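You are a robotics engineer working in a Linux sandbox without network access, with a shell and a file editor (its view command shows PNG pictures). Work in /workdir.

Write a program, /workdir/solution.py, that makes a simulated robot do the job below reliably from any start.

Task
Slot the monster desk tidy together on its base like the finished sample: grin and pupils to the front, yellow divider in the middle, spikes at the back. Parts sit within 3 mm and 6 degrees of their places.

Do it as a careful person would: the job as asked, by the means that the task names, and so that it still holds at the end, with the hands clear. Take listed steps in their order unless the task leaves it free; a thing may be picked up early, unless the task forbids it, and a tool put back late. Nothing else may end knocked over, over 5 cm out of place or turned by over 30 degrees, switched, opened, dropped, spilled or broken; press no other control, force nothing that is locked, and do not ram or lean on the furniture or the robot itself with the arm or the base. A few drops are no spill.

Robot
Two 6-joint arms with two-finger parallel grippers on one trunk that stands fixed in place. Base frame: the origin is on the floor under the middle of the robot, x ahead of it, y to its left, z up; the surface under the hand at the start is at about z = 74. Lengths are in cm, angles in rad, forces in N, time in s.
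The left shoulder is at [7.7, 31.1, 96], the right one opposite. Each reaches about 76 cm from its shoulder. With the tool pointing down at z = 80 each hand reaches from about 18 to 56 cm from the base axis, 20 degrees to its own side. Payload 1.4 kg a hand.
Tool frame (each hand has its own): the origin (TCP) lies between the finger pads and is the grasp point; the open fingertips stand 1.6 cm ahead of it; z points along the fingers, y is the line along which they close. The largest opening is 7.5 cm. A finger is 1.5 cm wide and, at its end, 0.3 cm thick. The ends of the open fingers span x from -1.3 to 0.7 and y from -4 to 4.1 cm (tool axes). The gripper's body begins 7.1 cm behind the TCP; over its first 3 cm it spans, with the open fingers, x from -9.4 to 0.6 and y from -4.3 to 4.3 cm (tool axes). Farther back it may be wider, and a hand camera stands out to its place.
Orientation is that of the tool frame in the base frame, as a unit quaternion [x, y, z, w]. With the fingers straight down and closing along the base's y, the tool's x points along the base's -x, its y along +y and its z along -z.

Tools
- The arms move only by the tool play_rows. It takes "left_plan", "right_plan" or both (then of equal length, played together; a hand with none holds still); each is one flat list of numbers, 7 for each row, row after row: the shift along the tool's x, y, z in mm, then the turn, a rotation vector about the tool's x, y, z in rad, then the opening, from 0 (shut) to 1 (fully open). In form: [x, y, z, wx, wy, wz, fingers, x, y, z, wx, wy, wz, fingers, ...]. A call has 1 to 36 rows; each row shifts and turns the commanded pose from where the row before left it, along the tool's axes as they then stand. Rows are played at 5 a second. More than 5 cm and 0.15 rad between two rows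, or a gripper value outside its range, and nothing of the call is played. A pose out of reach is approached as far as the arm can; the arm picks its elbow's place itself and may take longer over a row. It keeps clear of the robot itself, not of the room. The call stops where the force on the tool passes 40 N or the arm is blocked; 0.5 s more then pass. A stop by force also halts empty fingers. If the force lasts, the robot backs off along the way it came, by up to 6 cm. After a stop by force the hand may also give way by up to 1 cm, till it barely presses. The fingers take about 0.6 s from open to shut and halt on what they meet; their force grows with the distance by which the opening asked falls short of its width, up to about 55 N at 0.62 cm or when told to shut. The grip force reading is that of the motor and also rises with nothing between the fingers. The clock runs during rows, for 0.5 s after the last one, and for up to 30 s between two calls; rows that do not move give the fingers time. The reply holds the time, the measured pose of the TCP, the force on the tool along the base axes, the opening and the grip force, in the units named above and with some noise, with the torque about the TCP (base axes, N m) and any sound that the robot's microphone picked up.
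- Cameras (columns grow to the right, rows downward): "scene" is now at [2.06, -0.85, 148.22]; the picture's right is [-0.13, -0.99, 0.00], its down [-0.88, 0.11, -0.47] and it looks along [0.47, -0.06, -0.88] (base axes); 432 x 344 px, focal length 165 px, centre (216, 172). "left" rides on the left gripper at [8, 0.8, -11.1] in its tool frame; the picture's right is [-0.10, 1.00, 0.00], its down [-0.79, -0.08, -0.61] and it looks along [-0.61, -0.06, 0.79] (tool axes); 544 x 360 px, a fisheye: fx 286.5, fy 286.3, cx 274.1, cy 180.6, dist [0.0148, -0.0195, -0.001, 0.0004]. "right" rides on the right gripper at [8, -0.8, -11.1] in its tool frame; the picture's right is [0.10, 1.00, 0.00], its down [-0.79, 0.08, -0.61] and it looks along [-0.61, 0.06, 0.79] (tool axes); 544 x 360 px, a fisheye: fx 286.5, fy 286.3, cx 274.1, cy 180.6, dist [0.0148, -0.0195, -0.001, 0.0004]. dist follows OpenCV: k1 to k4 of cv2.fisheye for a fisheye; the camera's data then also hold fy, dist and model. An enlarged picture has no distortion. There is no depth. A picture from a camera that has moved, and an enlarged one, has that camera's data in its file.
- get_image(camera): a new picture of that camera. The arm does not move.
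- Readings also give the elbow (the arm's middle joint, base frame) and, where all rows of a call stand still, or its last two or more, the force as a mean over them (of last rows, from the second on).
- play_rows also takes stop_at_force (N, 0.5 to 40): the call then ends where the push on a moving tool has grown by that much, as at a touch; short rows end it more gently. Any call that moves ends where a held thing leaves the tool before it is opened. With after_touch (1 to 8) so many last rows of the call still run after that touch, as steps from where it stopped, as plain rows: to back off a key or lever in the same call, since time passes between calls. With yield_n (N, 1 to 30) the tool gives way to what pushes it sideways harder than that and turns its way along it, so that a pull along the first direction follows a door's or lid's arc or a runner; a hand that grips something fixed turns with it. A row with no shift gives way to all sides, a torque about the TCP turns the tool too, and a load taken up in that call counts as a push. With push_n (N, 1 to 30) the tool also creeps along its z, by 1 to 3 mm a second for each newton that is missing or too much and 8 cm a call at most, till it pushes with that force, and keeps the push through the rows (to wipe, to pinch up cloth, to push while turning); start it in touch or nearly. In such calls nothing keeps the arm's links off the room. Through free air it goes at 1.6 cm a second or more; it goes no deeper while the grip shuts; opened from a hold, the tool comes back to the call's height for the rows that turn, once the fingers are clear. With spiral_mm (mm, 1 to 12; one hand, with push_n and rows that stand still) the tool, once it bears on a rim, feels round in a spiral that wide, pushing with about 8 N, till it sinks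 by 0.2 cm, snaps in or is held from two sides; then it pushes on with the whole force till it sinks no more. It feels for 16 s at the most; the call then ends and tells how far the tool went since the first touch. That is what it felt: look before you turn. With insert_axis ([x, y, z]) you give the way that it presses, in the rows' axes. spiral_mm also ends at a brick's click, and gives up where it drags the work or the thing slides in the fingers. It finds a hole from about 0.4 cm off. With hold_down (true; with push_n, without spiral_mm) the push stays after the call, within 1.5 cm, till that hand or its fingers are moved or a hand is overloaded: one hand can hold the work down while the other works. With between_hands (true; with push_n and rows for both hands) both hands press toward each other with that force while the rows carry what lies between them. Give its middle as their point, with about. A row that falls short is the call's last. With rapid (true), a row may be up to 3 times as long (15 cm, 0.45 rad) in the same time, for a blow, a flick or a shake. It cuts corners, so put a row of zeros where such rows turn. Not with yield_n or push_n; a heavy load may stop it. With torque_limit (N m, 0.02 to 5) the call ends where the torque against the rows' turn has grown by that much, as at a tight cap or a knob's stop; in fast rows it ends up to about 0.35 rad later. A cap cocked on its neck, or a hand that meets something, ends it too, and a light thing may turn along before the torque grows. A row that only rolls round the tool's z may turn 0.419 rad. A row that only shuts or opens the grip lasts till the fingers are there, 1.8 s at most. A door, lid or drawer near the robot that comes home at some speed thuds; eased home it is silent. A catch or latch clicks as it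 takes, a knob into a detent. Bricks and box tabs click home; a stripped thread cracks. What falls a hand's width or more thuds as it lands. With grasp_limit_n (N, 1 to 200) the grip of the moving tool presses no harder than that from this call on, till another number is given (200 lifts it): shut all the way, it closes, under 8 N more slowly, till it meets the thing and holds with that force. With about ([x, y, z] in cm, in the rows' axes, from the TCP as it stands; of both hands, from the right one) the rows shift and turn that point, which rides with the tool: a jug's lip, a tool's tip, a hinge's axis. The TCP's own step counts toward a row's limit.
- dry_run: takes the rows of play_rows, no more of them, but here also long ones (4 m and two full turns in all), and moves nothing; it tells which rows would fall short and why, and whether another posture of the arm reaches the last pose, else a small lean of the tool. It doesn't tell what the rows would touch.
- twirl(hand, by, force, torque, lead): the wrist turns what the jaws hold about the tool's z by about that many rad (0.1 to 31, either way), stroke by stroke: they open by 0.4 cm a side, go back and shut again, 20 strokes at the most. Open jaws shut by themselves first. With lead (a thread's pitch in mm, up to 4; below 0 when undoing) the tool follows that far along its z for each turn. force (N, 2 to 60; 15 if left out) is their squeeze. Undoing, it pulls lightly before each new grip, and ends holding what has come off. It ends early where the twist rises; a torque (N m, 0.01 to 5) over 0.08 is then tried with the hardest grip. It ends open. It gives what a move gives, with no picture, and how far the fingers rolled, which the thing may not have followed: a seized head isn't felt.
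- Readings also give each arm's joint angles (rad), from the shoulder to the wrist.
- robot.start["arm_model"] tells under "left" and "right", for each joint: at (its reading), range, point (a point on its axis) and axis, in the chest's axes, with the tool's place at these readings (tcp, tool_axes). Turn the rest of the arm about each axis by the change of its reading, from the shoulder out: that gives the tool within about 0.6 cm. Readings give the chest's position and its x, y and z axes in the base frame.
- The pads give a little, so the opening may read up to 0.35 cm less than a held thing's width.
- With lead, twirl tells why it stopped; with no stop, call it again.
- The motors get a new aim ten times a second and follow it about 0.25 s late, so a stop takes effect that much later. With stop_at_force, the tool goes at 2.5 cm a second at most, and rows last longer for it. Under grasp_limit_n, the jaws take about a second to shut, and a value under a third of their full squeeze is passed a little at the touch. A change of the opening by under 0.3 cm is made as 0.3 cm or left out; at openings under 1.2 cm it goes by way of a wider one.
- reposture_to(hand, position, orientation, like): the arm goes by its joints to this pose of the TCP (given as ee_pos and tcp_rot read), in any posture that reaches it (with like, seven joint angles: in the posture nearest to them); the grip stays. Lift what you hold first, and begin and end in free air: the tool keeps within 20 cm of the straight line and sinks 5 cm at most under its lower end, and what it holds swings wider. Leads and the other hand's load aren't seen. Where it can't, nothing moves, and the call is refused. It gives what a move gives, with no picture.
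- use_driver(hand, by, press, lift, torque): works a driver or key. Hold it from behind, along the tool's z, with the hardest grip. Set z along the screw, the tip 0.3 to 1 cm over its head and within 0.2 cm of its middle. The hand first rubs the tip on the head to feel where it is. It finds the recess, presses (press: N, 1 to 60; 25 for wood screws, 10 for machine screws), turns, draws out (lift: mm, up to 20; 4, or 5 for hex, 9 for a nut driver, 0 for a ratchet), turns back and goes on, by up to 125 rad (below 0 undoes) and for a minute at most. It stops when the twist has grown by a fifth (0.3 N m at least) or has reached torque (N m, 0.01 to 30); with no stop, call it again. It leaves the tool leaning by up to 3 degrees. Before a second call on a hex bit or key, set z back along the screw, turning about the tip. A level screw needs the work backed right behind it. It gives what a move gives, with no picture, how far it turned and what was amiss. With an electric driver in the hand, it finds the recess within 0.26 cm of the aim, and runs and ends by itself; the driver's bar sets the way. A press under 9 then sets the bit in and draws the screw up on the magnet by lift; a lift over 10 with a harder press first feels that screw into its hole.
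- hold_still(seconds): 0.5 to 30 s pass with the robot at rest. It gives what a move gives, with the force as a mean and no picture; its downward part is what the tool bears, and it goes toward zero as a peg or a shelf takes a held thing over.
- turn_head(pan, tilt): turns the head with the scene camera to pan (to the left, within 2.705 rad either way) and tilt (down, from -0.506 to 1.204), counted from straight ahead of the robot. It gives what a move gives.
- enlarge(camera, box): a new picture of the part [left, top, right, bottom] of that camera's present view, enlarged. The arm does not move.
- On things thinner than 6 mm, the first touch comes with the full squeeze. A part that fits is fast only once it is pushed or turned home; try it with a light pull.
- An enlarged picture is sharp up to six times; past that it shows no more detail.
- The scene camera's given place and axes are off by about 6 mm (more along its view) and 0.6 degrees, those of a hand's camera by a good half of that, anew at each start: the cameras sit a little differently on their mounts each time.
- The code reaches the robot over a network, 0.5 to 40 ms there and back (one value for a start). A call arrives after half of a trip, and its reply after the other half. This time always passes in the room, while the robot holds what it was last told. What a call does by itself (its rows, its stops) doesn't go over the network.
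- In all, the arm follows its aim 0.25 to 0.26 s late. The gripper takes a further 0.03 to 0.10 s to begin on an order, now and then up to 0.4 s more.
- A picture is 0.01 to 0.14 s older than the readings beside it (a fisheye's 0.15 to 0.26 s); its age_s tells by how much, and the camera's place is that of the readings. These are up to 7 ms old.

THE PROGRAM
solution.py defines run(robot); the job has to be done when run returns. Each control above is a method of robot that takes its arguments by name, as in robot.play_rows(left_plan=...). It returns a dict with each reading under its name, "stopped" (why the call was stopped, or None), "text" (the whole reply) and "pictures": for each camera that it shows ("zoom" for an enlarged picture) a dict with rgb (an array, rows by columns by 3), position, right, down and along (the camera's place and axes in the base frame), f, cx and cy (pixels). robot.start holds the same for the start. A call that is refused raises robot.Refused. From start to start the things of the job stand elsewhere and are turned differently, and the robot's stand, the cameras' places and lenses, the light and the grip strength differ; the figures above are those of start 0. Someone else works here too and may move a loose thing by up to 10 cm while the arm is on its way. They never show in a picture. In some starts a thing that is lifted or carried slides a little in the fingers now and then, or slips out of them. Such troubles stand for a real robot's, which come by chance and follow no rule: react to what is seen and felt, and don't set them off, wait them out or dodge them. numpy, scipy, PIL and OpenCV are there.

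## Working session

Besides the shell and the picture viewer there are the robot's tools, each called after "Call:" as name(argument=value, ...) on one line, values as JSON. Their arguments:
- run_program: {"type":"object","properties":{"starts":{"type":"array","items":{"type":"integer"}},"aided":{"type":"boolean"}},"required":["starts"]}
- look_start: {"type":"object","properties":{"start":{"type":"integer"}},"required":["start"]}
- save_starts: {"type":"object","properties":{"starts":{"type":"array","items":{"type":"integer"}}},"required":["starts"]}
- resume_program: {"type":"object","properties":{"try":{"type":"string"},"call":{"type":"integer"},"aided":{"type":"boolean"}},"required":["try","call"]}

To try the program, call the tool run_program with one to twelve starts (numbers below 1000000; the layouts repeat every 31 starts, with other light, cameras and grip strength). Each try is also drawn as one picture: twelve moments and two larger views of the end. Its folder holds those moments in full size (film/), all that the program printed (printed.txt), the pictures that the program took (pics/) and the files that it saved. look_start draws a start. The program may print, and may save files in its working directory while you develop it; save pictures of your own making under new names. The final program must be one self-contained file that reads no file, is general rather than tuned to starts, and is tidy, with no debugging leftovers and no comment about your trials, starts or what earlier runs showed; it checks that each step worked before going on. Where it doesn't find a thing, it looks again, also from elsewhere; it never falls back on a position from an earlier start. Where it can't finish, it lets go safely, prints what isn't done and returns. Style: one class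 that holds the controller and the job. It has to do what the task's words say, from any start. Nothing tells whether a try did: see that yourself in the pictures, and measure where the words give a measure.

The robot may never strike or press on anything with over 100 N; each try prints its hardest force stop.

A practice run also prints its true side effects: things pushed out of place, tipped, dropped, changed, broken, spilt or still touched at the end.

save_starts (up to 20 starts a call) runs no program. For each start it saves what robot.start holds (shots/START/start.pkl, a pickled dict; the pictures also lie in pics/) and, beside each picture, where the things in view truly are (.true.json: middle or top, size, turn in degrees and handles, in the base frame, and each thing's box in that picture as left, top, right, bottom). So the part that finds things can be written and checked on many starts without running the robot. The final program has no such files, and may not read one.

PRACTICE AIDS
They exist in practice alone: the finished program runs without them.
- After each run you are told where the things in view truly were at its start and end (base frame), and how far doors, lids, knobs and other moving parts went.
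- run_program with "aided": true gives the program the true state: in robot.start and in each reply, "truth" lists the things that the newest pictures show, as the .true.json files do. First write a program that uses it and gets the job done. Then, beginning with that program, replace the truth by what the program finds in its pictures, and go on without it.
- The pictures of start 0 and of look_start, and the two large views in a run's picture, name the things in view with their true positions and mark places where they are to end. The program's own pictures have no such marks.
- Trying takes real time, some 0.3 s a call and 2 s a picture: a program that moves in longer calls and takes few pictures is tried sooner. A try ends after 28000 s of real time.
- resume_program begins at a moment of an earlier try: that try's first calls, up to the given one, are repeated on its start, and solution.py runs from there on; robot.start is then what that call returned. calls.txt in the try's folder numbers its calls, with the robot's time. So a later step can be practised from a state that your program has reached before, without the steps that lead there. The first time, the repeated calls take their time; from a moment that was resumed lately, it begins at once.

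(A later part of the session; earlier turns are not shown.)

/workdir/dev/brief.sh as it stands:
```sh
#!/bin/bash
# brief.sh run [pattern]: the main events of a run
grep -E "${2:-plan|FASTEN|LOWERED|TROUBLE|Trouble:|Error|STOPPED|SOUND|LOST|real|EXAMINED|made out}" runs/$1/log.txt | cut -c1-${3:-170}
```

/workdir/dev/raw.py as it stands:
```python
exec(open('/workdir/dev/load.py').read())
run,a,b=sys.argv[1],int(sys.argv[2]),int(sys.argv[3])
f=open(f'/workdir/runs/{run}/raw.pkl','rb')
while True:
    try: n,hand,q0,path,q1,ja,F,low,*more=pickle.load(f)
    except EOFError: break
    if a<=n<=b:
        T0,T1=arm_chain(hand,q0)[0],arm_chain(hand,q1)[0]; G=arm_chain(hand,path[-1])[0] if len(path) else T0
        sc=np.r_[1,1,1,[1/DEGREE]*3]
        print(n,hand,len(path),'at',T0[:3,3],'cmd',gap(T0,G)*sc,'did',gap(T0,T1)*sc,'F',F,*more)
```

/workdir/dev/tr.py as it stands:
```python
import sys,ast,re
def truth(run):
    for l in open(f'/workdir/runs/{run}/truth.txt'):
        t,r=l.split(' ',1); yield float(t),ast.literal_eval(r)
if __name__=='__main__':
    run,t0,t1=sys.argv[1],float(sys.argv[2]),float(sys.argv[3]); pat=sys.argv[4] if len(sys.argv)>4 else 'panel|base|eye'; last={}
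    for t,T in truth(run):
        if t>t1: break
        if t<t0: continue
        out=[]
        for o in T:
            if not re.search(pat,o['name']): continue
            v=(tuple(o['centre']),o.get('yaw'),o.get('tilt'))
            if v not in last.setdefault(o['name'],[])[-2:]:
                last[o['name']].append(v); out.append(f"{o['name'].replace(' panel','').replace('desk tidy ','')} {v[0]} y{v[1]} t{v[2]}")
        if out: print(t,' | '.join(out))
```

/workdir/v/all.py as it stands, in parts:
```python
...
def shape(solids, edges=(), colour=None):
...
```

Call:
run_program(starts=[124,127,128,129,131,134,141,148], aided=true)

```text
start 124: the program ran to its end; ended at 895 s after 577 calls; force stops 0; side effects: none; picture: runs/040_start124/film.png
truly, at the start (base frame, cm): side panel middle [39.5, 14.5, 79.2], turned -90.0 degrees; side panel middle [39.5, 29.0, 79.2], turned -90.0 degrees; spiked panel middle [52.0, 30.0, 80.9], turned -90.0 degrees; divider panel middle [55.5, 14.5, 78.9], turned -90.0 degrees; face panel middle [41.0, -20.5, 79.5], turned -90.0 degrees; wooden eye middle [31.0, -39.4, 76.4], turned -152.0 degrees; wooden eye middle [46.9, -17.8, 76.4], turned 0.0 degrees; finished desk tidy middle [53.3, -35.5, 81.6], turned -90.0 degrees; red jumper middle [48.3, -69.9, 76.7], its own corners (two of the hem, then the upper outer ends) [[49.2, -60.6, 74.5], [53.5, -81.1, 74.2], [47.2, -72.0, 74.1], [46.0, -70.7, 74.1]], the middle of its top edge [55.5, -72.4, 74.2], 15% lying open
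truly, at the end (base frame, cm): side panel middle [45.6, -8.0, 79.9], turned 0.0 degrees; side panel middle [45.6, 2.0, 79.9], turned -180.0 degrees; spiked panel middle [49.6, -3.0, 82.3], turned 90.0 degrees; divider panel middle [45.5, -3.0, 80.3], turned -90.0 degrees; face panel middle [41.5, -3.0, 80.9], turned -90.0 degrees; wooden eye middle [41.6, -0.4, 85.8], turned -90.0 degrees; wooden eye middle [41.6, -5.6, 85.8], turned -89.0 degrees; finished desk tidy middle [53.3, -35.5, 81.6], turned -90.0 degrees; red jumper middle [48.3, -69.9, 76.7], its own corners (two of the hem, then the upper outer ends) [[49.2, -60.6, 74.5], [53.5, -81.1, 74.2], [47.2, -72.0, 74.1], [46.0, -70.7, 74.1]], the middle of its top edge [55.5, -72.4, 74.2], 15% lying open
Setback: the left hand was stopped on its way.
Setback: the divider slipped out of the left hand.
Setback: the spiked slipped out of the left hand.
Setback: the eye slipped out of the right hand.
The desk tidy is complete.

start 127: the program ran to its end; ended at 915 s after 617 calls; force stops 0; side effects: none; picture: runs/040_start127/film.png
truly, at the start (base frame, cm): side panel middle [44.5, 19.5, 79.2], turned -90.0 degrees; side panel middle [44.5, 34.0, 79.2], turned -90.0 degrees; spiked panel middle [57.0, 35.0, 80.9], turned -90.0 degrees; divider panel middle [60.5, 19.5, 78.9], turned -90.0 degrees; face panel middle [46.0, -15.5, 79.5], turned -90.0 degrees; wooden eye middle [34.5, -22.7, 76.4], turned -122.0 degrees; wooden eye middle [41.1, -27.7, 76.4], turned 61.0 degrees; desk tidy base middle [50.5, 2.0, 75.6], turned -90.0 degrees; desk tidy project board middle [49.5, 2.0, 75.4], turned -90.0 degrees; finished desk tidy middle [58.3, -30.5, 81.6], turned -90.0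 degrees
truly, at the end (base frame, cm): side panel middle [50.1, -3.2, 79.9], turned 1.0 degrees; side panel middle [50.0, 6.8, 79.9], turned -179.0 degrees; spiked panel middle [56.4, 32.7, 80.9], turned -89.0 degrees; divider panel middle [50.1, 1.9, 80.3], turned -89.0 degrees; face panel middle [45.7, -15.7, 79.5], turned -89.0 degrees; wooden eye middle [34.3, -23.1, 76.4], turned -121.0 degrees; wooden eye middle [41.0, -28.0, 76.4], turned 62.0 degrees
Setback: the divider slipped out of the left hand.
Setback: the spiked slipped out of the left hand.
Setback: the spiked slipped out of the left hand.
Setback: the left hand was stopped on its way.
Setback: the left hand was stopped on its way.
Setback: the left hand was stopped on its way.
Setback: the left hand was stopped on its way.
Setback: the left hand was stopped on its way.
Setback: the left hand was stopped on its way.
Setback: the left hand was stopped on its way.
Setback: the left hand was stopped on its way.
Setback: the left hand was stopped on its way.
Not done: divider, spikes, face, left eye, right eye.

start 128: the program ran to its end; ended at 1144 s after 708 calls; force stops 0; side effects: none; picture: runs/040_start128/film.png
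truly, at the start (base frame, cm): side panel middle [44.5, 29.5, 79.2], turned -90.0 degrees; side panel middle [44.5, 44.0, 79.2], turned -90.0 degrees; spiked panel middle [57.0, 45.0, 80.9], turned -90.0 degrees; divider panel middle [60.5, 29.5, 78.9], turned -90.0 degrees; face panel middle [46.0, -5.5, 79.5], turned -90.0 degrees; wooden eye middle [38.6, -34.6, 75.5], turned 82.0 degrees; wooden eye middle [50.9, -5.1, 76.4], turned -131.0 degrees; red jumper middle [53.3, -54.9, 76.7], its own corners (two of the hem, then the upper outer ends) [[54.2, -45.6, 74.5], [58.5, -66.1, 74.2], [52.2, -57.0, 74.1], [51.0, -55.7, 74.1]], the middle of its top edge [60.5, -57.4, 74.2], 15% lying open; desk tidy project board middle [49.5, 12.0, 75.4], turned -90.0 degrees; desk tidy base middle [50.5, 12.0, 75.6], turned -90.0 degrees; finished desk tidy middle [58.3, -20.5, 81.6], turned -90.0 degrees
truly, at the end (base frame, cm): side panel middle [50.6, 17.0, 79.9], turned 180.0 degrees; side panel middle [50.6, 7.0, 79.9], turned 180.0 degrees; spiked panel middle [54.6, 12.0, 82.3], turned -90.0 degrees; divider panel middle [50.6, 12.0, 80.3], turned 90.0 degrees; face panel middle [46.7, 12.1, 80.9], turned -90.0 degrees; wooden eye middle [46.7, 9.5, 85.8], turned -90.0 degrees; wooden eye middle [46.7, 14.6, 85.8], turned -90.0 degrees; red jumper middle [53.3, -54.9, 76.7], its own corners (two of the hem, then the upper outer ends) [[54.2, -45.6, 74.5], [58.5, -66.1, 74.2], [52.2, -57.0, 74.1], [51.0, -55.7, 74.1]], the middle of its top edge [60.5, -57.4, 74.2], 15% lying open
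Setback: the divider slipped out of the left hand.
Setback: the spiked slipped out of the left hand.
Setback: the face slipped out of the left hand.
Setback: the eye slipped out of the left hand.
The desk tidy is complete.

start 129: the program ran to its end; ended at 927 s after 624 calls; force stops 0; side effects: none; picture: runs/040_start129/film.png
truly, at the start (base frame, cm): side panel middle [39.5, 9.5, 79.2], turned -90.0 degrees; side panel middle [39.5, 24.0, 79.2], turned -90.0 degrees; spiked panel middle [52.0, 25.0, 80.9], turned -90.0 degrees; divider panel middle [55.5, 9.5, 78.9], turned -90.0 degrees; face panel middle [41.0, -25.5, 79.5], turned -90.0 degrees; wooden eye middle [29.1, -43.8, 76.4], turned 18.0 degrees; wooden eye middle [31.0, -26.3, 76.4], turned 121.0 degrees; desk tidy base middle [45.5, -8.0, 75.6], turned -90.0 degrees; desk tidy project board middle [44.5, -8.0, 75.4], turned -90.0 degrees; finished desk tidy middle [53.3, -40.5, 81.6], turned -90.0 degrees
truly, at the end (base frame, cm): side panel middle [45.6, -13.0, 79.9], turned 180.0 degrees; side panel middle [45.6, -3.0, 79.9], turned 0.0 degrees; spiked panel middle [49.6, -8.0, 82.3], turned 90.0 degrees; divider panel middle [45.5, -8.0, 80.3], turned -90.0 degrees; face panel middle [41.5, -7.9, 80.9], turned -90.0 degrees; wooden eye middle [41.6, -10.5, 85.8], turned -90.0 degrees; wooden eye middle [41.6, -5.3, 85.8], turned -91.0 degrees; finished desk tidy middle [53.3, -40.5, 81.6], turned -90.0 degrees
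Setback: the divider slipped out of the left hand.
Setback: the spiked slipped out of the left hand.
Setback: the face slipped out of the right hand.
Setback: the eye slipped out of the right hand.
The desk tidy is complete.

start 131: the program ran to its end; ended at 1179 s after 710 calls; force stops 0; side effects: none; picture: runs/040_start131/film.png
truly, at the start (base frame, cm): side panel middle [34.5, 29.5, 79.2], turned -90.0 degrees; side panel middle [34.5, 44.0, 79.2], turned -90.0 degrees; spiked panel middle [47.0, 45.0, 80.9], turned -90.0 degrees; divider panel middle [50.5, 29.5, 78.9], turned -90.0 degrees; face panel middle [36.0, -5.5, 79.5], turned -90.0 degrees; wooden eye middle [26.1, 5.9, 76.4], turned -109.0 degrees; wooden eye middle [22.7, -30.4, 74.8], turned -30.0 degrees; desk tidy base middle [40.5, 12.0, 75.6], turned -90.0 degrees; desk tidy project board middle [39.5, 12.0, 75.4], turned -90.0 degrees; red jumper middle [43.3, -54.9, 76.7], its own corners (two of the hem, then the upper outer ends) [[44.2, -45.6, 74.5], [48.6, -66.1, 74.2], [42.2, -57.0, 74.1], [41.1, -55.7, 74.1]], the middle of its top edge [50.5, -57.3, 74.2], 15% lying open; finished desk tidy middle [48.3, -20.5, 81.6], turned -90.0 degrees
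truly, at the end (base frame, cm): side panel middle [40.6, 7.1, 79.9], turned -180.0 degrees; side panel middle [40.5, 17.1, 79.9], turned -180.0 degrees; spiked panel middle [44.5, 12.1, 82.3], turned 90.0 degrees; divider panel middle [40.5, 12.1, 80.3], turned 90.0 degrees; face panel middle [36.5, 12.1, 80.9], turned -89.0 degrees; wooden eye middle [36.5, 14.6, 85.8], turned -89.0 degrees; wooden eye middle [36.6, 9.4, 85.8], turned -89.0 degrees; red jumper middle [43.3, -54.9, 76.7], its own corners (two of the hem, then the upper outer ends) [[44.2, -45.6, 74.5], [48.6, -66.1, 74.2], [42.2, -57.0, 74.1], [41.1, -55.7, 74.1]], the middle of its top edge [50.5, -57.3, 74.2], 15% lying open; desk tidy project board middle [39.5, 12.0, 75.4], turned -90.0 degrees; desk tidy base middle [40.5, 12.1, 75.6], turned -90.0 degrees; finished desk tidy middle [48.3, -20.5, 81.6], turned -90.0 degrees
Setback: the divider slipped out of the left hand.
Setback: the spiked slipped out of the left hand.
Setback: the right hand has no free way.
Setback: the right hand has no free way.
Setback: the face slipped out of the left hand.
Setback: the eye slipped out of the left hand.
The desk tidy is complete.

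start 134: the program ran to its end; ended at 1498 s after 845 calls; force stops 0; side effects: none; picture: runs/040_start134/film.png
truly, at the start (base frame, cm): side panel middle [44.5, 14.5, 79.2], turned -90.0 degrees; side panel middle [44.5, 29.0, 79.2], turned -90.0 degrees; spiked panel middle [57.0, 30.0, 80.9], turned -90.0 degrees; divider panel middle [60.5, 14.5, 78.9], turned -90.0 degrees; face panel middle [46.0, -20.5, 79.5], turned -90.0 degrees; wooden eye middle [61.2, -9.5, 76.4], turned 130.0 degrees; wooden eye middle [48.6, -43.8, 76.4], turned 110.0 degrees; finished desk tidy middle [58.3, -35.5, 81.6], turned -90.0 degrees; red jumper middle [53.3, -69.9, 76.7], its own corners (two of the hem, then the upper outer ends) [[54.2, -60.6, 74.5], [58.6, -81.1, 74.2], [52.3, -72.0, 74.1], [51.1, -70.7, 74.1]], the middle of its top edge [60.5, -72.3, 74.2], 15% lying open
truly, at the end (base frame, cm): side panel middle [51.9, -7.9, 79.9], turned -180.0 degrees; side panel middle [51.9, 2.1, 79.9], turned -180.0 degrees; spiked panel middle [55.9, -2.9, 82.3], turned -90.0 degrees; divider panel middle [51.9, -3.0, 80.3], turned 90.0 degrees; face panel middle [47.9, -2.9, 80.9], turned -90.0 degrees; wooden eye middle [47.9, -0.3, 85.8], turned -90.0 degrees; wooden eye middle [51.0, -49.2, 75.5], turned -45.0 degrees
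truly, parts that move: second right window handle turns from 0 (shut) to 90 (open) degrees: 0 at the start, 0 to 0 on the way, 0 at the end
Setback: the eye slipped out of the right hand.
Setback: the divider slipped out of the left hand.
Setback: the spiked slipped out of the left hand.
Setback: no spiked can be brought to its place.
Setback: the face slipped out of the right hand.
Setback: the eye slipped out of the right hand.
Setback: no eye can be brought to its place.
Setback: no eye can be brought to its place.
Setback: no eye can be brought to its place.
Setback: no eye can be brought to its place.
Setback: no eye can be brought to its place.
Setback: no eye can be brought to its place.
Not done: right eye.

start 141: the program ran to its end; ended at 1041 s after 676 calls; force stops 0; side effects: none; picture: runs/040_start141/film.png
truly, at the start (base frame, cm): side panel middle [44.5, 24.5, 79.2], turned -90.0 degrees; side panel middle [44.5, 39.0, 79.2], turned -90.0 degrees; spiked panel middle [57.0, 40.0, 80.9], turned -90.0 degrees; divider panel middle [60.5, 24.5, 78.9], turned -90.0 degrees; face panel middle [46.0, -10.5, 79.5], turned -90.0 degrees; wooden eye middle [57.7, -6.8, 76.4], turned -107.0 degrees; wooden eye middle [45.4, -36.4, 74.8], turned 39.0 degrees; red jumper middle [53.3, -59.9, 76.7], its own corners (two of the hem, then the upper outer ends) [[54.2, -50.6, 74.5], [58.6, -71.1, 74.2], [52.3, -62.0, 74.1], [51.1, -60.7, 74.1]], the middle of its top edge [60.5, -62.3, 74.2], 15% lying open; finished desk tidy middle [58.3, -25.5, 81.6], turned -90.0 degrees
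truly, at the end (base frame, cm): side panel middle [50.9, 2.0, 79.9], turned -1.0 degrees; side panel middle [51.0, 12.0, 79.9], turned 179.0 degrees; spiked panel middle [54.9, 7.0, 82.3], turned 89.0 degrees; divider panel middle [51.0, 7.0, 80.3], turned -91.0 degrees; face panel middle [46.9, 7.1, 80.9], turned -90.0 degrees; wooden eye middle [47.0, 9.7, 85.8], turned -90.0 degrees; wooden eye middle [46.9, 4.5, 85.8], turned -90.0 degrees; red jumper middle [53.3, -59.9, 76.7], its own corners (two of the hem, then the upper outer ends) [[54.2, -50.6, 74.5], [58.6, -71.1, 74.2], [52.3, -62.0, 74.1], [51.1, -60.7, 74.1]], the middle of its top edge [60.5, -62.3, 74.2], 15% lying open
Setback: the divider slipped out of the left hand.
Setback: the left hand was stopped on its way.
Setback: the face slipped out of the right hand.
Setback: the eye slipped out of the left hand.
The desk tidy is complete.

start 148: the program ran to its end; ended at 1213 s after 703 calls; force stops 0; side effects: none; picture: runs/040_start148/film.png
truly, at the start (base frame, cm): side panel middle [39.5, 24.5, 79.2], turned -90.0 degrees; side panel middle [39.5, 39.0, 79.2], turned -90.0 degrees; spiked panel middle [52.0, 40.0, 80.9], turned -90.0 degrees; divider panel middle [55.5, 24.5, 78.9], turned -90.0 degrees; face panel middle [41.0, -10.5, 79.5], turned -90.0 degrees; wooden eye middle [48.1, -7.6, 76.4], turned 13.0 degrees; wooden eye middle [34.6, -5.5, 76.4], turned -21.0 degrees; red jumper middle [48.3, -59.9, 76.7], its own corners (two of the hem, then the upper outer ends) [[49.2, -50.6, 74.5], [53.6, -71.1, 74.2], [47.3, -62.0, 74.1], [46.1, -60.7, 74.1]], the middle of its top edge [55.5, -62.3, 74.2], 15% lying open; finished desk tidy middle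 [53.3, -25.5, 81.6], turned -90.0 degrees; desk tidy base middle [45.5, 7.0, 75.6], turned -90.0 degrees; desk tidy project board middle [44.5, 7.0, 75.4], turned -90.0 degrees
truly, at the end (base frame, cm): side panel middle [45.6, 2.1, 79.9], turned 0.0 degrees; side panel middle [45.6, 12.1, 79.9], turned 0.0 degrees; spiked panel middle [49.6, 7.1, 82.3], turned 90.0 degrees; divider panel middle [45.6, 7.1, 80.3], turned 90.0 degrees; face panel middle [41.6, 7.0, 80.9], turned -90.0 degrees; wooden eye middle [41.6, 4.4, 85.8], turned -90.0 degrees; wooden eye middle [41.6, 9.6, 85.8], turned -90.0 degrees; red jumper middle [48.3, -59.9, 76.7], its own corners (two of the hem, then the upper outer ends) [[49.2, -50.6, 74.5], [53.6, -71.1, 74.2], [47.3, -62.0, 74.1], [46.1, -60.7, 74.1]], the middle of its top edge [55.5, -62.3, 74.2], 15% lying open
Setback: the side slipped out of the left hand.
Setback: the divider slipped out of the left hand.
Setback: the spiked slipped out of the left hand.
Setback: no spiked can be brought to its place.
Setback: the eye slipped out of the left hand.
The desk tidy is complete.
```

```bash
cd /workdir; dev/brief.sh 040_start127 "plan [dsf]|TAKEN|TROUBLE|FASTEN|LOWERED|EXAM|STOPPED|SOUND|PUT|DROP" 150 | sed -n 17,42p; python3 dev/tr.py 040_start127 380 700 "spiked" | head -20
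```

```text
 256.0 #199 TROUBLE the divider slipped out of the left hand
 278.6 #212 EXAMINED side [51.6  6.9 79.9] z [ 0.   -0.16  0.99] y [ 0.01 -0.99 -0.16] 
 290.4 #216 EXAMINED spiked [58.5 35.8 81. ] z [ 0.08 -0.    1.  ] y [-1.   -0.01  0.08] 
 304.1 #220 EXAMINED side [51.6  6.8 79.9] z [-0.   -0.17  0.99] y [ 0.01 -0.99 -0.17] 
 319.9 #224 EXAMINED side [51.6  6.9 79.9] z [ 0.   -0.17  0.99] y [ 0.01 -0.99 -0.17] 
 319.9 #224 plan side None [51.6  7.6 75.6] 0.38 left [-0.5   0.   -0.87 -1.9   0.    7.57] w 0.6 lean 0 insert cpu 0.1
 346.1 #241 TAKEN left 0.5 52.7 rise 3.96
 376.9 #272 LOWERED 0.7mm F [-1.4, 0.6, 0.5] now [-0.7 -0.4  2.5  0.1 -0.3 -0.2]
 381.5 #277 FASTEN side [ 0.3  0.6  1.  -0.3 -0.3  0. ]
 422.1 #293 EXAMINED divider [58.7 12.8 76.1] z [ 0.02 -0.98  0.22] y [-0.    0.22  0.98] 
 422.1 #293 plan divider None [58.6 16.7 75.3] 7.86 left [ 0.   -1.    0.   -5.97  1.4   1.9 ] w 1.3 lean 0 hand_over cpu 2.7
 446.9 #311 TAKEN left 1.18 32.7 rise 3.66
 488.1 #329 TAKEN right 0.5 53.0 rise 0.11
 488.1 #329 plan divider right [46.  -4.2 97.6] 0.63 right [-0.77  0.   -0.64  0.15  0.    6.83] w 0.6 lean 0 insert cpu 0.1
 547.4 #377 LOWERED 39.2mm F [-3.0, -2.4, -1.2] now [-0.1 -0.9 40.  -0.6  0.4 -0.1]
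 570.7 #410 LOWERED -2.6mm F [-1.0, 0.2, 0.6] now [-0.8 -1.8  0.6 -0.6  0.2  0.2]
 575.5 #415 FASTEN divider [-0.3  0.1  0.6 -0.1  0.3  0.3]
 575.5 #415 plan spiked None [57.8 35.8 75. ] 9.54 left [-0.   -0.77 -0.64  5.97  1.41  2.93] w 1.3 lean 0 hand_over cpu 1.6
 606.3 #435 TAKEN left 1.18 36.7 rise 3.42
 609.4 #438 DROPPED spiked 6
 612.5 #440 TROUBLE the spiked slipped out of the left hand
 630.9 #453 EXAMINED divider [51.8  2.8 80.3] z [-0.    0.03  1.  ] y [1.   0.01 0.  ] 
 630.9 #453 FASTEN divider [-0.9  0.4 -0.1  0.  -1.7  0.1]
 664.5 #468 EXAMINED spiked [58.2 33.9 80.9] z [ 0.09 -0.    1.  ] y [-1.   -0.01  0.09] 
 664.5 #468 plan spiked None [57.7 33.9 74.9] 10.04 left [-0.   -0.77 -0.64 -5.97  1.41  2.93] w 1.3 lean 0 hand_over cpu 1.8
 687.6 #486 STOPPED stopped in row 4 (left hand): the held thing left the tool; the commanded pose is now the measured one t: 687.6
381.5 spiked (57.4, 35.0, 80.9) y-90.0 t5
599.5 spiked (57.5, 35.0, 80.9) y-90.0 t6
600.4 spiked (57.5, 35.1, 80.9) y-90.0 t6
605.2 spiked (57.7, 35.0, 83.3) y-90.0 t5
606.3 spiked (57.5, 35.0, 84.2) y-90.0 t6
608.1 spiked (57.1, 34.9, 87.4) y-90.0 t6
609.4 spiked (57.3, 33.7, 80.9) y-90.0 t4
611.1 spiked (57.4, 33.7, 80.9) y-90.0 t5
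646.1 spiked (57.9, 33.4, 81.2) y-90.0 t11
660.9 spiked (57.4, 33.1, 80.9) y-90.0 t5
681.6 spiked (57.5, 33.1, 80.9) y-90.0 t6
686.4 spiked (56.7, 33.2, 81.1) y-89.0 t8
687.6 spiked (56.8, 33.1, 81.9) y-88.0 t12
688.9 spiked (56.2, 32.7, 80.9) y-89.0 t5
```

```bash
cd /workdir && awk '$1>=664 && $1<=760' runs/040_start127/log.txt | sed -E 's/ (sam|sid|bas|fac|eye):[0-9]+\/[0-9.]+//g' | cut -c1-170 | head -34; awk '$1>=630 && $1<=665' runs/040_start127/log.txt | sed -E 's/ (sam|sid|bas|fac|eye):[0-9]+\/[0-9.]+//g' | cut -c1-170 | head -14; python3 dev/raw.py 040_start127 482 500 | cut -c1-150
```

```text
 664.5 #468     look 190 left cam 1.3mm 0.37d spi*:203/0.90 d[-0.7  0.3 -0.6  0.1  0.4 -0.1] 
 664.5 #468 EXAMINED spiked [58.2 33.9 80.9] z [ 0.09 -0.    1.  ] y [-1.   -0.01  0.09] 
 664.5 #468 plan spiked None [57.7 33.9 74.9] 10.04 left [-0.   -0.77 -0.64 -5.97  1.41  2.93] w 1.3 lean 0 hand_over cpu 1.8
 672.7 #471     steer left 0.16/0.20
 672.7 #472     look 191 left cam 1.5mm 0.26d spi*:258/1.00 d[-0.   0.1 -0.1  0.1  0.  -0.1] 
 675.3 #474     steer left 0.18/0.14
 675.3 #475     look 192 left cam 0.3mm 0.07d spi*:223/0.99 d[ 0.1 -0.1  0.  -0.  -0.  -0. ] 
 677.5 #477     steer left 0.12/0.06
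 677.5 #478     look 193 left cam 0.5mm 0.05d spi*:206/1.00 d[ 0.1  0.1  0.1  0.  -0.   0. ] 
 679.5 #480     steer left 0.06/0.07
 682.5 #483     steer left 0.22/0.12
 687.6 #486 STOPPED stopped in row 4 (left hand): the held thing left the tool; the commanded pose is now the measured one t: 687.6
 688.9 #487 TROUBLE the spiked slipped out of the left hand
 694.9 #496     look 194 None cam 0.2mm 0.01d div:245/0.93  
 706.2 #498     look 195 right cam 2.1mm 0.12d fac*:278/0.83 div:41/0.34 d[ 2.1 -3.8 -0.9 -0.   0.1  0.8] 
 717.0 #501     look 196 right cam 2.0mm 0.33d fac*:197/0.78 d[ 0.1  0.   0.1 -0.   0.   0.1] 
 717.0 #501 EXAMINED face [ 46.8 -15.3  79.4] z [ 0.   -0.01  1.  ] y [ 1.    0.02 -0.  ] 
 725.2 #503     look 197 right cam 1.0mm 0.26d eye*:75/1.00 d[-2.4 -0.6  0.1 -1.  -0.1  0.4] 
 725.2 #503 FLAT 198 1.00->1.00 turned 0 tilt 2 yaw 62 [ 42.3 -27.5  76.4] true [([40.9, -28.0, 76.4], 0, 62.0)]
 725.2 #503 EXAMINED eye [ 42.3 -27.5  76.4] z [-0.03  0.03  1.  ] y [-0.88  0.48 -0.04] 
 732.2 #505     look 199 right cam 0.8mm 0.26d eye*:75/1.00 d[3.9 0.  0.2 1.4 0.1 0.2] 
 732.2 #505 FLAT 200 1.00->1.00 turned 1 tilt 2 yaw -121 [ 35.5 -22.6  76.5] true [([34.3, -23.1, 76.4], 0, -121.0)]
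 732.2 #505 EXAMINED eye [ 35.5 -22.6  76.5] z [-0.04  0.01  1.  ] y [ 0.86 -0.51  0.04] 
 732.2 #505 ADVANCE divider
 745.9 #508     look 201 left cam 0.6mm 0.44d div*:147/0.92 d[ 0.1  0.7 -0.6 -0.1  0.2  0.2] 
 751.5 #510     look 202 left cam 1.5mm 0.21d div*:212/0.97 d[ 1.1 -0.5 -0.5 -4.4 -0.2  0.1] 
 751.5 #510 EXAMINED divider [51.1  2.3 80.2] z [-0.  0.  1.] y [1.   0.02 0.  ] 
 751.5 #510 FASTEN divider [ 1.4  0.7 -0.6  0.1  0.1  0.2]
 751.5 #510 SEATS right side:0.9mm/0.3d left side:0.4mm/0.3d divider:0.0mm/0.0d
 751.5 #510 ADVANCE spikes
 759.0 #519     look 203 None cam 0.3mm 0.02d div:245/0.93  
 630.9 #453     look 185 left cam 1.8mm 0.27d div*:215/0.94 d[-1.  -0.3  0.5 -3.9 -2.   0. ] 
 630.9 #453 EXAMINED divider [51.8  2.8 80.3] z [-0.    0.03  1.  ] y [1.   0.01 0.  ] 
 630.9 #453 FASTEN divider [-0.9  0.4 -0.1  0.  -1.7  0.1]
 630.9 #453 SEATS right side:0.6mm/0.1d left side:0.3mm/0.1d divider:0.0mm/0.0d
 630.9 #453 ADVANCE spikes
 638.6 #462     look 186 None cam 0.2mm 0.01d div:244/0.94  
 646.1 #464     look 187 left cam 0.0mm 0.00d   
 646.1 #464 made out spiked 188 (array([57.8, 34.2, 75. ]), np.float64(0.92)) cpu 10.8
 660.9 #466     look 189 left cam 1.5mm 0.28d spi*:195/0.99 d[-2.2  0.5 -0.6 -5.7  2.5  0.4] 
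 664.5 #468     look 190 left cam 1.3mm 0.37d spi*:203/0.90 d[-0.7  0.3 -0.6  0.1  0.4 -0.1] 
 664.5 #468 EXAMINED spiked [58.2 33.9 80.9] z [ 0.09 -0.    1.  ] y [-1.   -0.01  0.09] 
 664.5 #468 plan spiked None [57.7 33.9 74.9] 10.04 left [-0.   -0.77 -0.64 -5.97  1.41  2.93] w 1.3 lean 0 hand_over cpu 1.8
482 left 1 at [55.77 27.26 77.58] cmd [ 0.2  -0.02  0.03  0.17  0.17  0.11] did [0.05 0.   0.   0.01 0.51 0.01] F [-3.3, -0.9, 1.2]
483 left 1 at [55.82 27.26 77.58] cmd [ 0.15 -0.02  0.03  0.16 -0.34  0.1 ] did [ 0.04 -0.21  0.03  0.19 -0.   -0.17] F [-1.7, -1.0, 1.6]
484 left 0 at [55.86 27.05 77.61] cmd [0. 0. 0. 0. 0. 0.] did [-0.    0.23 -0.06  0.08 -0.01  0.4 ] F [-3.3, 0.0, 1.2]
485 left 6 at [55.86 27.28 77.55] cmd [-0.01 -0.22  3.67 -0.08  0.01 -0.4 ] did [-0.84 -0.13  0.64 -0.97  2.48  0.75] F [2.1, 0.4, -6.1]
486 left 5 at [55.02 27.15 78.19] cmd [ 0.83 -0.09  3.03  0.87 -2.47 -1.15] did [ 0.23  0.12  3.73  1.83 -0.78 -1.64] F [-1.0, -0.5, -0.5]
487 left 0 at [55.25 27.27 81.92] cmd [0. 0. 0. 0. 0. 0.] did [-0.57  0.06 -0.46  0.09  1.49 -0.06] F [-0.6, -0.6, -0.3]
488 left 21 at [54.68 27.33 81.46] cmd [-36.29  10.09  18.46  -0.83  41.36   0.78] did [-36.1   10.2   17.9   -0.63  39.84   0.85] F [0.8, -0.3, 0.3]
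497 right 35 at [ 18.17 -45.31  99.93] cmd [ 23.24  33.44 -17.66 -61.67 -20.42 101.74] did [ 23.23  33.53 -17.6  -61.35 -19.97 101.67] F [-0.2, 0.3, 0
500 right 38 at [ 41.4  -11.78  82.33] cmd [  4.47 -10.42   5.98  47.29  53.34 -18.59] did [  4.68 -10.58   6.33  47.11  52.74 -17.91] F [-0.8, -0.4, 
```

View /workdir/runs/040_start127/film.png

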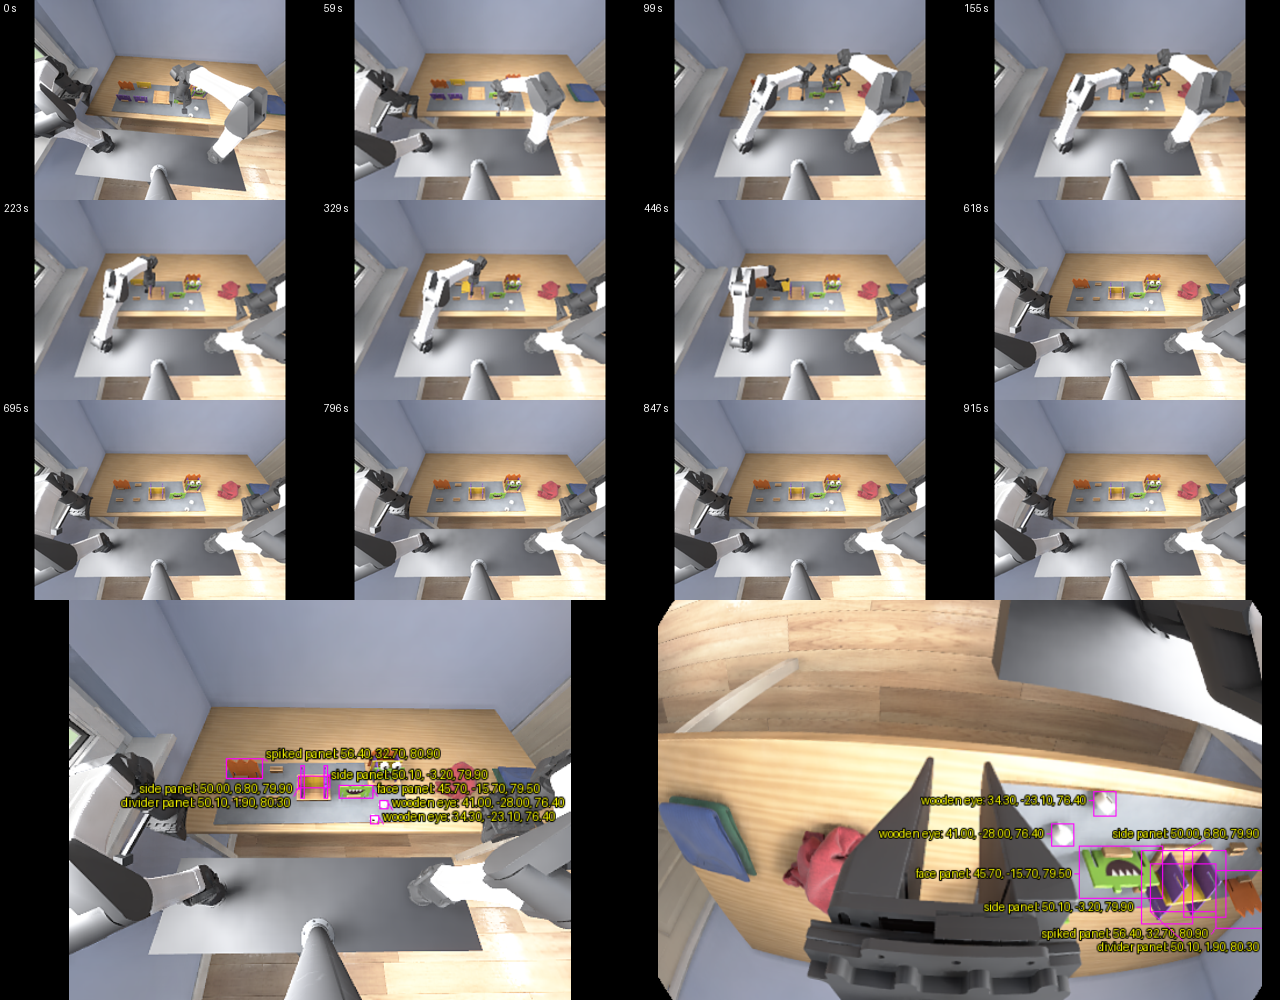

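```bash
cd /workdir && awk '$1>=759' runs/040_start127/log.txt | grep -v " look " | cut -c1-200 | head -14; python3 dev/raw.py 040_start127 511 540 | cut -c1-170; cat dev/x10.py; cat dev/raw.py
```

```text
 766.4 #520 TROUBLE the left hand was stopped on its way
 772.0 #521 TROUBLE the left hand was stopped on its way
 774.8 #530 ADVANCE divider
 787.2 #534 EXAMINED divider [51.2  2.3 80.1] z [-0.    0.02  1.  ] y [1.   0.02 0.  ] 
 787.2 #534 FASTEN divider [ 2.2  0.5 -1.4  0.1 -0.9  0.1]
 787.2 #534 SEATS right side:0.9mm/0.3d left side:0.4mm/0.3d divider:0.0mm/0.0d
 787.2 #534 ADVANCE spikes
 803.8 #544 TROUBLE the left hand was stopped on its way
 809.3 #545 TROUBLE the left hand was stopped on its way
 812.1 #554 ADVANCE divider
 824.2 #558 EXAMINED divider [51.2  2.3 80.2] z [-0.    0.01  1.  ] y [1.   0.02 0.  ] 
 824.2 #558 FASTEN divider [ 1.5  0.6 -0.8  0.1 -0.3  0.2]
 824.2 #558 SEATS right side:0.8mm/0.3d left side:0.4mm/0.3d divider:0.0mm/0.0d
 824.2 #558 ADVANCE spikes
511 left 18 at [48.05  7.19 91.29] cmd [-29.78  30.19   8.62  12.46  36.14 106.87] did [-29.29  30.42   8.51  11.92  35.88 106.1 ] F [0.3, 0.9, -0.2]
520 left 25 at [18.75 37.61 99.79] cmd [ 39.3   -4.93 -16.5   35.71   4.01 -76.98] did [ 37.51  -2.44 -13.94  37.57   8.97 -74.47] F [-9.4, 2.3, 10.3]
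521 left 24 at [56.26 35.17 85.85] cmd [-38.     2.2   14.06 -36.92  -8.96  75.25] did [-36.47   3.03   9.94 -40.34  -6.73  72.54] F [-0.7, 0.0, 0.1]
522 left 5 at [19.79 38.2  95.79] cmd [-1.53 -0.83  4.12  3.23  1.06  2.95] did [-1.63 -0.95  4.01  2.13  1.23  2.71] F [-0.4, 0.0, -1.6]
531 left 22 at [18.2  37.28 99.78] cmd [ 19.75 -31.9   -4.8   -2.34 -17.45  -9.17] did [ 19.31 -31.71  -4.78  -1.82 -17.    -9.24] F [-0.6, -0.3, 0.0]
533 left 20 at [37.51  5.57 95.  ] cmd [ 10.55   1.89  -4.01   1.51 -24.8  -96.74] did [ 10.84   1.85  -3.85   2.06 -24.94 -96.47] F [-0.2, -0.4, 0.2]
535 left 18 at [48.35  7.42 91.15] cmd [-30.07  29.92   8.75  12.44  35.91 107.2 ] did [-29.54  30.12   8.71  12.17  35.83 106.7 ] F [0.5, 0.4, 0.8]
RESUME='/workdir/runs/033_start12/ck412.pkl'
def rows_for(j,hand,start,path):
    pose,rows=start,[]
    for goal in arm_chain(hand,np.reshape(path,(-1,6)))[0]:
        step,pose=gap(np.eye(4),inverse(pose)@goal),goal; rows.append([*10*step[:3],*step[3:],1.0])
    return np.ravel(rows).tolist()
def experiment(j):
    eye=j.loose('eye')[0]; m=j.plan(eye,'right eye'); j.park(OTHER[m.hand]); h=m.hand
    goal=j.backed_off(eye.pose@m.grasp.pose); path=j.route(h,j.solve(h,goal)[0]); path=path[::-1][::len(path)//30+1][::-1]
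    r=j.robot.dry_run(**{h+'_plan':rows_for(j,h,j.arms[h].reading,path)})
    j.log({k:v for k,v in r.items() if k!='pictures'})
    j.log(arm_chain(h,path)[0][:,:3,3]); j.log(arm_chain(h,path[-1])[1])
    for k in range(0,len(path)):
        j.play(h,path[k:k+1],still=1)
        if k>len(path)-12: j.log(k,gap(j.arms[h].reading,arm_chain(h,path[k])[0]),j.readings['text'][:150].split('\nleft_ee')[0])
    j.log(j.readings['text']); j.log(arm_chain(h,j.arms[h].angles)[1],j.arms[h].angles,path[-1])
    j.robot.get_image(camera='scene')
exec(open('/workdir/dev/load.py').read())
run,a,b=sys.argv[1],int(sys.argv[2]),int(sys.argv[3])
f=open(f'/workdir/runs/{run}/raw.pkl','rb')
while True:
    try: n,hand,q0,path,q1,ja,F,low,*more=pickle.load(f)
    except EOFError: break
    if a<=n<=b:
        T0,T1=arm_chain(hand,q0)[0],arm_chain(hand,q1)[0]; G=arm_chain(hand,path[-1])[0] if len(path) else T0
        sc=np.r_[1,1,1,[1/DEGREE]*3]
        print(n,hand,len(path),'at',T0[:3,3],'cmd',gap(T0,G)*sc,'did',gap(T0,T1)*sc,'F',F,*more)
```

```bash
cd /workdir && for r in 134 148 131; do echo == $r; grep -E "plan [dsfe]|TAKEN|TROUBLE|EXAM|STOPPED|SOUND|PUT|DROP|LOWERED" runs/040_start$r/log.txt | cut -c1-150 | grep -B7 -A4 -E "TROUBLE (no|the right hand has)" | head -28; done; python3 - <<'E'
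import cv2
im=cv2.imread('/workdir/runs/040_start127/o194.jpg'); print(im.shape)
h,w=im.shape[:2]; c=im[h//2-170:h//2+90,w//2-160:w//2+120]; cv2.imwrite('/workdir/v/m.png',cv2.resize(c,None,fx=2.5,fy=2.5,interpolation=cv2.INTER_CUBIC))
E
```

```text
== 134
 589.8 #370 TAKEN left 0.55 32.8 rise 3.90
 593.4 #373 DROPPED spiked 12
 596.4 #375 TROUBLE the spiked slipped out of the left hand
 614.6 #388 EXAMINED divider [52.1 -1.6 80.5] z [-0.    0.06  1.  ] y [1. 0. 0.] 
 631.5 #392 EXAMINED divider [52.1 -2.5 80.4] z [-0.01  0.01  1.  ] y [1.   0.   0.01] 
 745.0 #421 EXAMINED spiked [58.6 19.2 81.7] z [-0.96  0.24  0.13] y [0.27 0.91 0.31] FORGOTTEN
 798.1 #435 EXAMINED spiked [55.5 16.1 77.5] z [-0.38 -0.92  0.05] y [-0.28  0.06 -0.96] FORGOTTEN
 798.1 #435 TROUBLE no spiked can be brought to its place
 819.1 #448 EXAMINED divider [52.1 -2.6 80.3] z [-0.01 -0.01  1.  ] y [1.   0.   0.01] 
 904.0 #475 EXAMINED spiked [58.2 14.3 77. ] z [ 0.92 -0.33  0.21] y [ 0.22  0.01 -0.98] 
 904.0 #475 plan spiked None [52.7 16.3 75.8] 7.49 left [-0.    0.94  0.34 -5.97 -1.51  1.35] w 1.3 lean 0 hand_over cpu 1.7
 922.8 #488 TAKEN left 1.18 35.7 rise 3.70
--
1359.9 #740 TROUBLE the eye slipped out of the right hand
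1377.8 #753 EXAMINED eye [ 51.5 -49.   75.5] z [ 0.02  0.01 -1.  ] y [-0.72 -0.7  -0.02] 
1377.8 #753 plan eye None [38.  18.6 75. ] 1.15 right [-0.71  0.   -0.71  0.64  0.    1.94] w 1.6 lean 0 insert cpu 0.0
1377.8 #753 plan eye None [ 51.5 -49.   77. ] inf cpu 5.0
1414.9 #769 TAKEN right 1.55 35.2 rise 3.80
1448.1 #798 LOWERED 0.8mm F [0.2, 0.2, 0.9] now [-1.   0.3  1.5  0.1  1.   0.6]
1452.6 #803 plan eye None [ 51.5 -49.   77. ] inf cpu 4.4
1452.6 #803 TROUBLE no eye can be brought to its place
1471.7 #813 plan eye None [ 51.6 -49.   77. ] inf cpu 4.3
1471.7 #813 TROUBLE no eye can be brought to its place
1478.5 #821 plan eye None [ 51.6 -49.   77. ] inf cpu 4.5
1478.5 #821 TROUBLE no eye can be brought to its place
1485.0 #829 plan eye None [ 51.6 -49.   77. ] inf cpu 4.4
1485.0 #829 TROUBLE no eye can be brought to its place
1491.4 #837 plan eye None [ 51.6 -49.   77. ] inf cpu 4.3
== 148
 428.2 #286 DROPPED spiked 7
 431.1 #288 TROUBLE the spiked slipped out of the left hand
 437.3 #297 plan eye None [48.  -7.6 75. ] 1.85 left [ 0.71  0.   -0.71 -0.64  0.    1.94] w 1.6 lean 0 insert cpu 0.1
 452.7 #301 EXAMINED divider [45.5  6.8 80.2] z [-0.02 -0.01  1.  ] y [1.   0.   0.02] 
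 452.7 #301 plan eye None [48.  -7.6 75. ] 0.46 left [ 0.61  0.   -0.79 -0.55  0.    2.01] w 1.6 lean 0 insert cpu 0.0
 545.4 #328 EXAMINED spiked [50.1 38.3 82.6] z [-0.99 -0.15  0.05] y [-0.15  0.86 -0.49] FORGOTTEN
 567.0 #334 EXAMINED spiked [52.4 41.4 77.6] z [-0.1   0.98  0.17] y [ 0.03  0.18 -0.98] FORGOTTEN
 600.0 #344 TROUBLE no spiked can be brought to its place
 605.9 #353 plan eye None [48.  -7.6 75. ] 1.57 left [ 0.71  0.   -0.71 -0.64  0.    1.94] w 1.6 lean 0 insert cpu 0.1
 621.3 #357 EXAMINED divider [45.5  7.2 80.2] z [-0.03  0.02  1.  ] y [1.   0.   0.03] 
 621.3 #357 plan eye None [48.  -7.6 75. ] 0.47 left [ 0.61  0.   -0.79 -0.55  0.    2.01] w 1.6 lean 0 insert cpu 0.0
 716.9 #385 EXAMINED spiked [49.4 39.4 80.1] z [ 0.76  0.38 -0.53] y [-0.45 -0.3  -0.84] FORGOTTEN
== 131
 361.5 #228 plan spiked None [48.6 44.7 74.9] 0.02 left [-0.17  0.   -0.98  0.03  0.    8.9 ] w 0.6 lean 0 insert cpu 0.1
 392.8 #242 TAKEN left 0.54 32.6 rise 3.56
 396.1 #245 DROPPED spiked 10
 399.4 #247 TROUBLE the spiked slipped out of the left hand
 440.5 #270 EXAMINED spiked [58.4 36.8 75.9] z [ 0.99  0.04 -0.16] y [-0.16 -0.11 -0.98] 
 440.5 #270 plan spiked None [52.5 36.6 76.8] 8.06 left [ 0.    0.87  0.5  -5.97 -1.49  1.1 ] w 1.3 lean 0 hand_over cpu 1.4
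 463.9 #289 TAKEN left 1.17 34.1 rise 3.61
 472.2 #293 TROUBLE the right hand has no free way
 489.7 #302 plan spiked left [18.5 32.2 98.6] 8.05 left [ 0.    0.87  0.5  -5.97 -1.49  1.1 ] w 1.3 lean 0 hand_over cpu 1.2
 502.4 #306 TROUBLE the right hand has no free way
 519.4 #315 plan spiked left [17.7 32.  99. ] 8.12 left [ 0.    0.87  0.5  -5.97 -1.49  1.1 ] w 1.3 lean 0 hand_over cpu 1.1
 567.1 #332 TAKEN right 0.54 34.0 rise -0.15
 567.1 #332 plan spiked right [34.5  8.4 96.2] 3.17 right [ 0.77  0.   -0.64 -0.15  0.    9.  ] w 0.6 lean 4 insert cpu 0.1
 646.8 #387 LOWERED -1.6mm F [-0.1, -0.6, -0.3] now [ 0.6 -1.1 -0.4 -0.  -0.4  0.1]
(576, 1116, 3)
```

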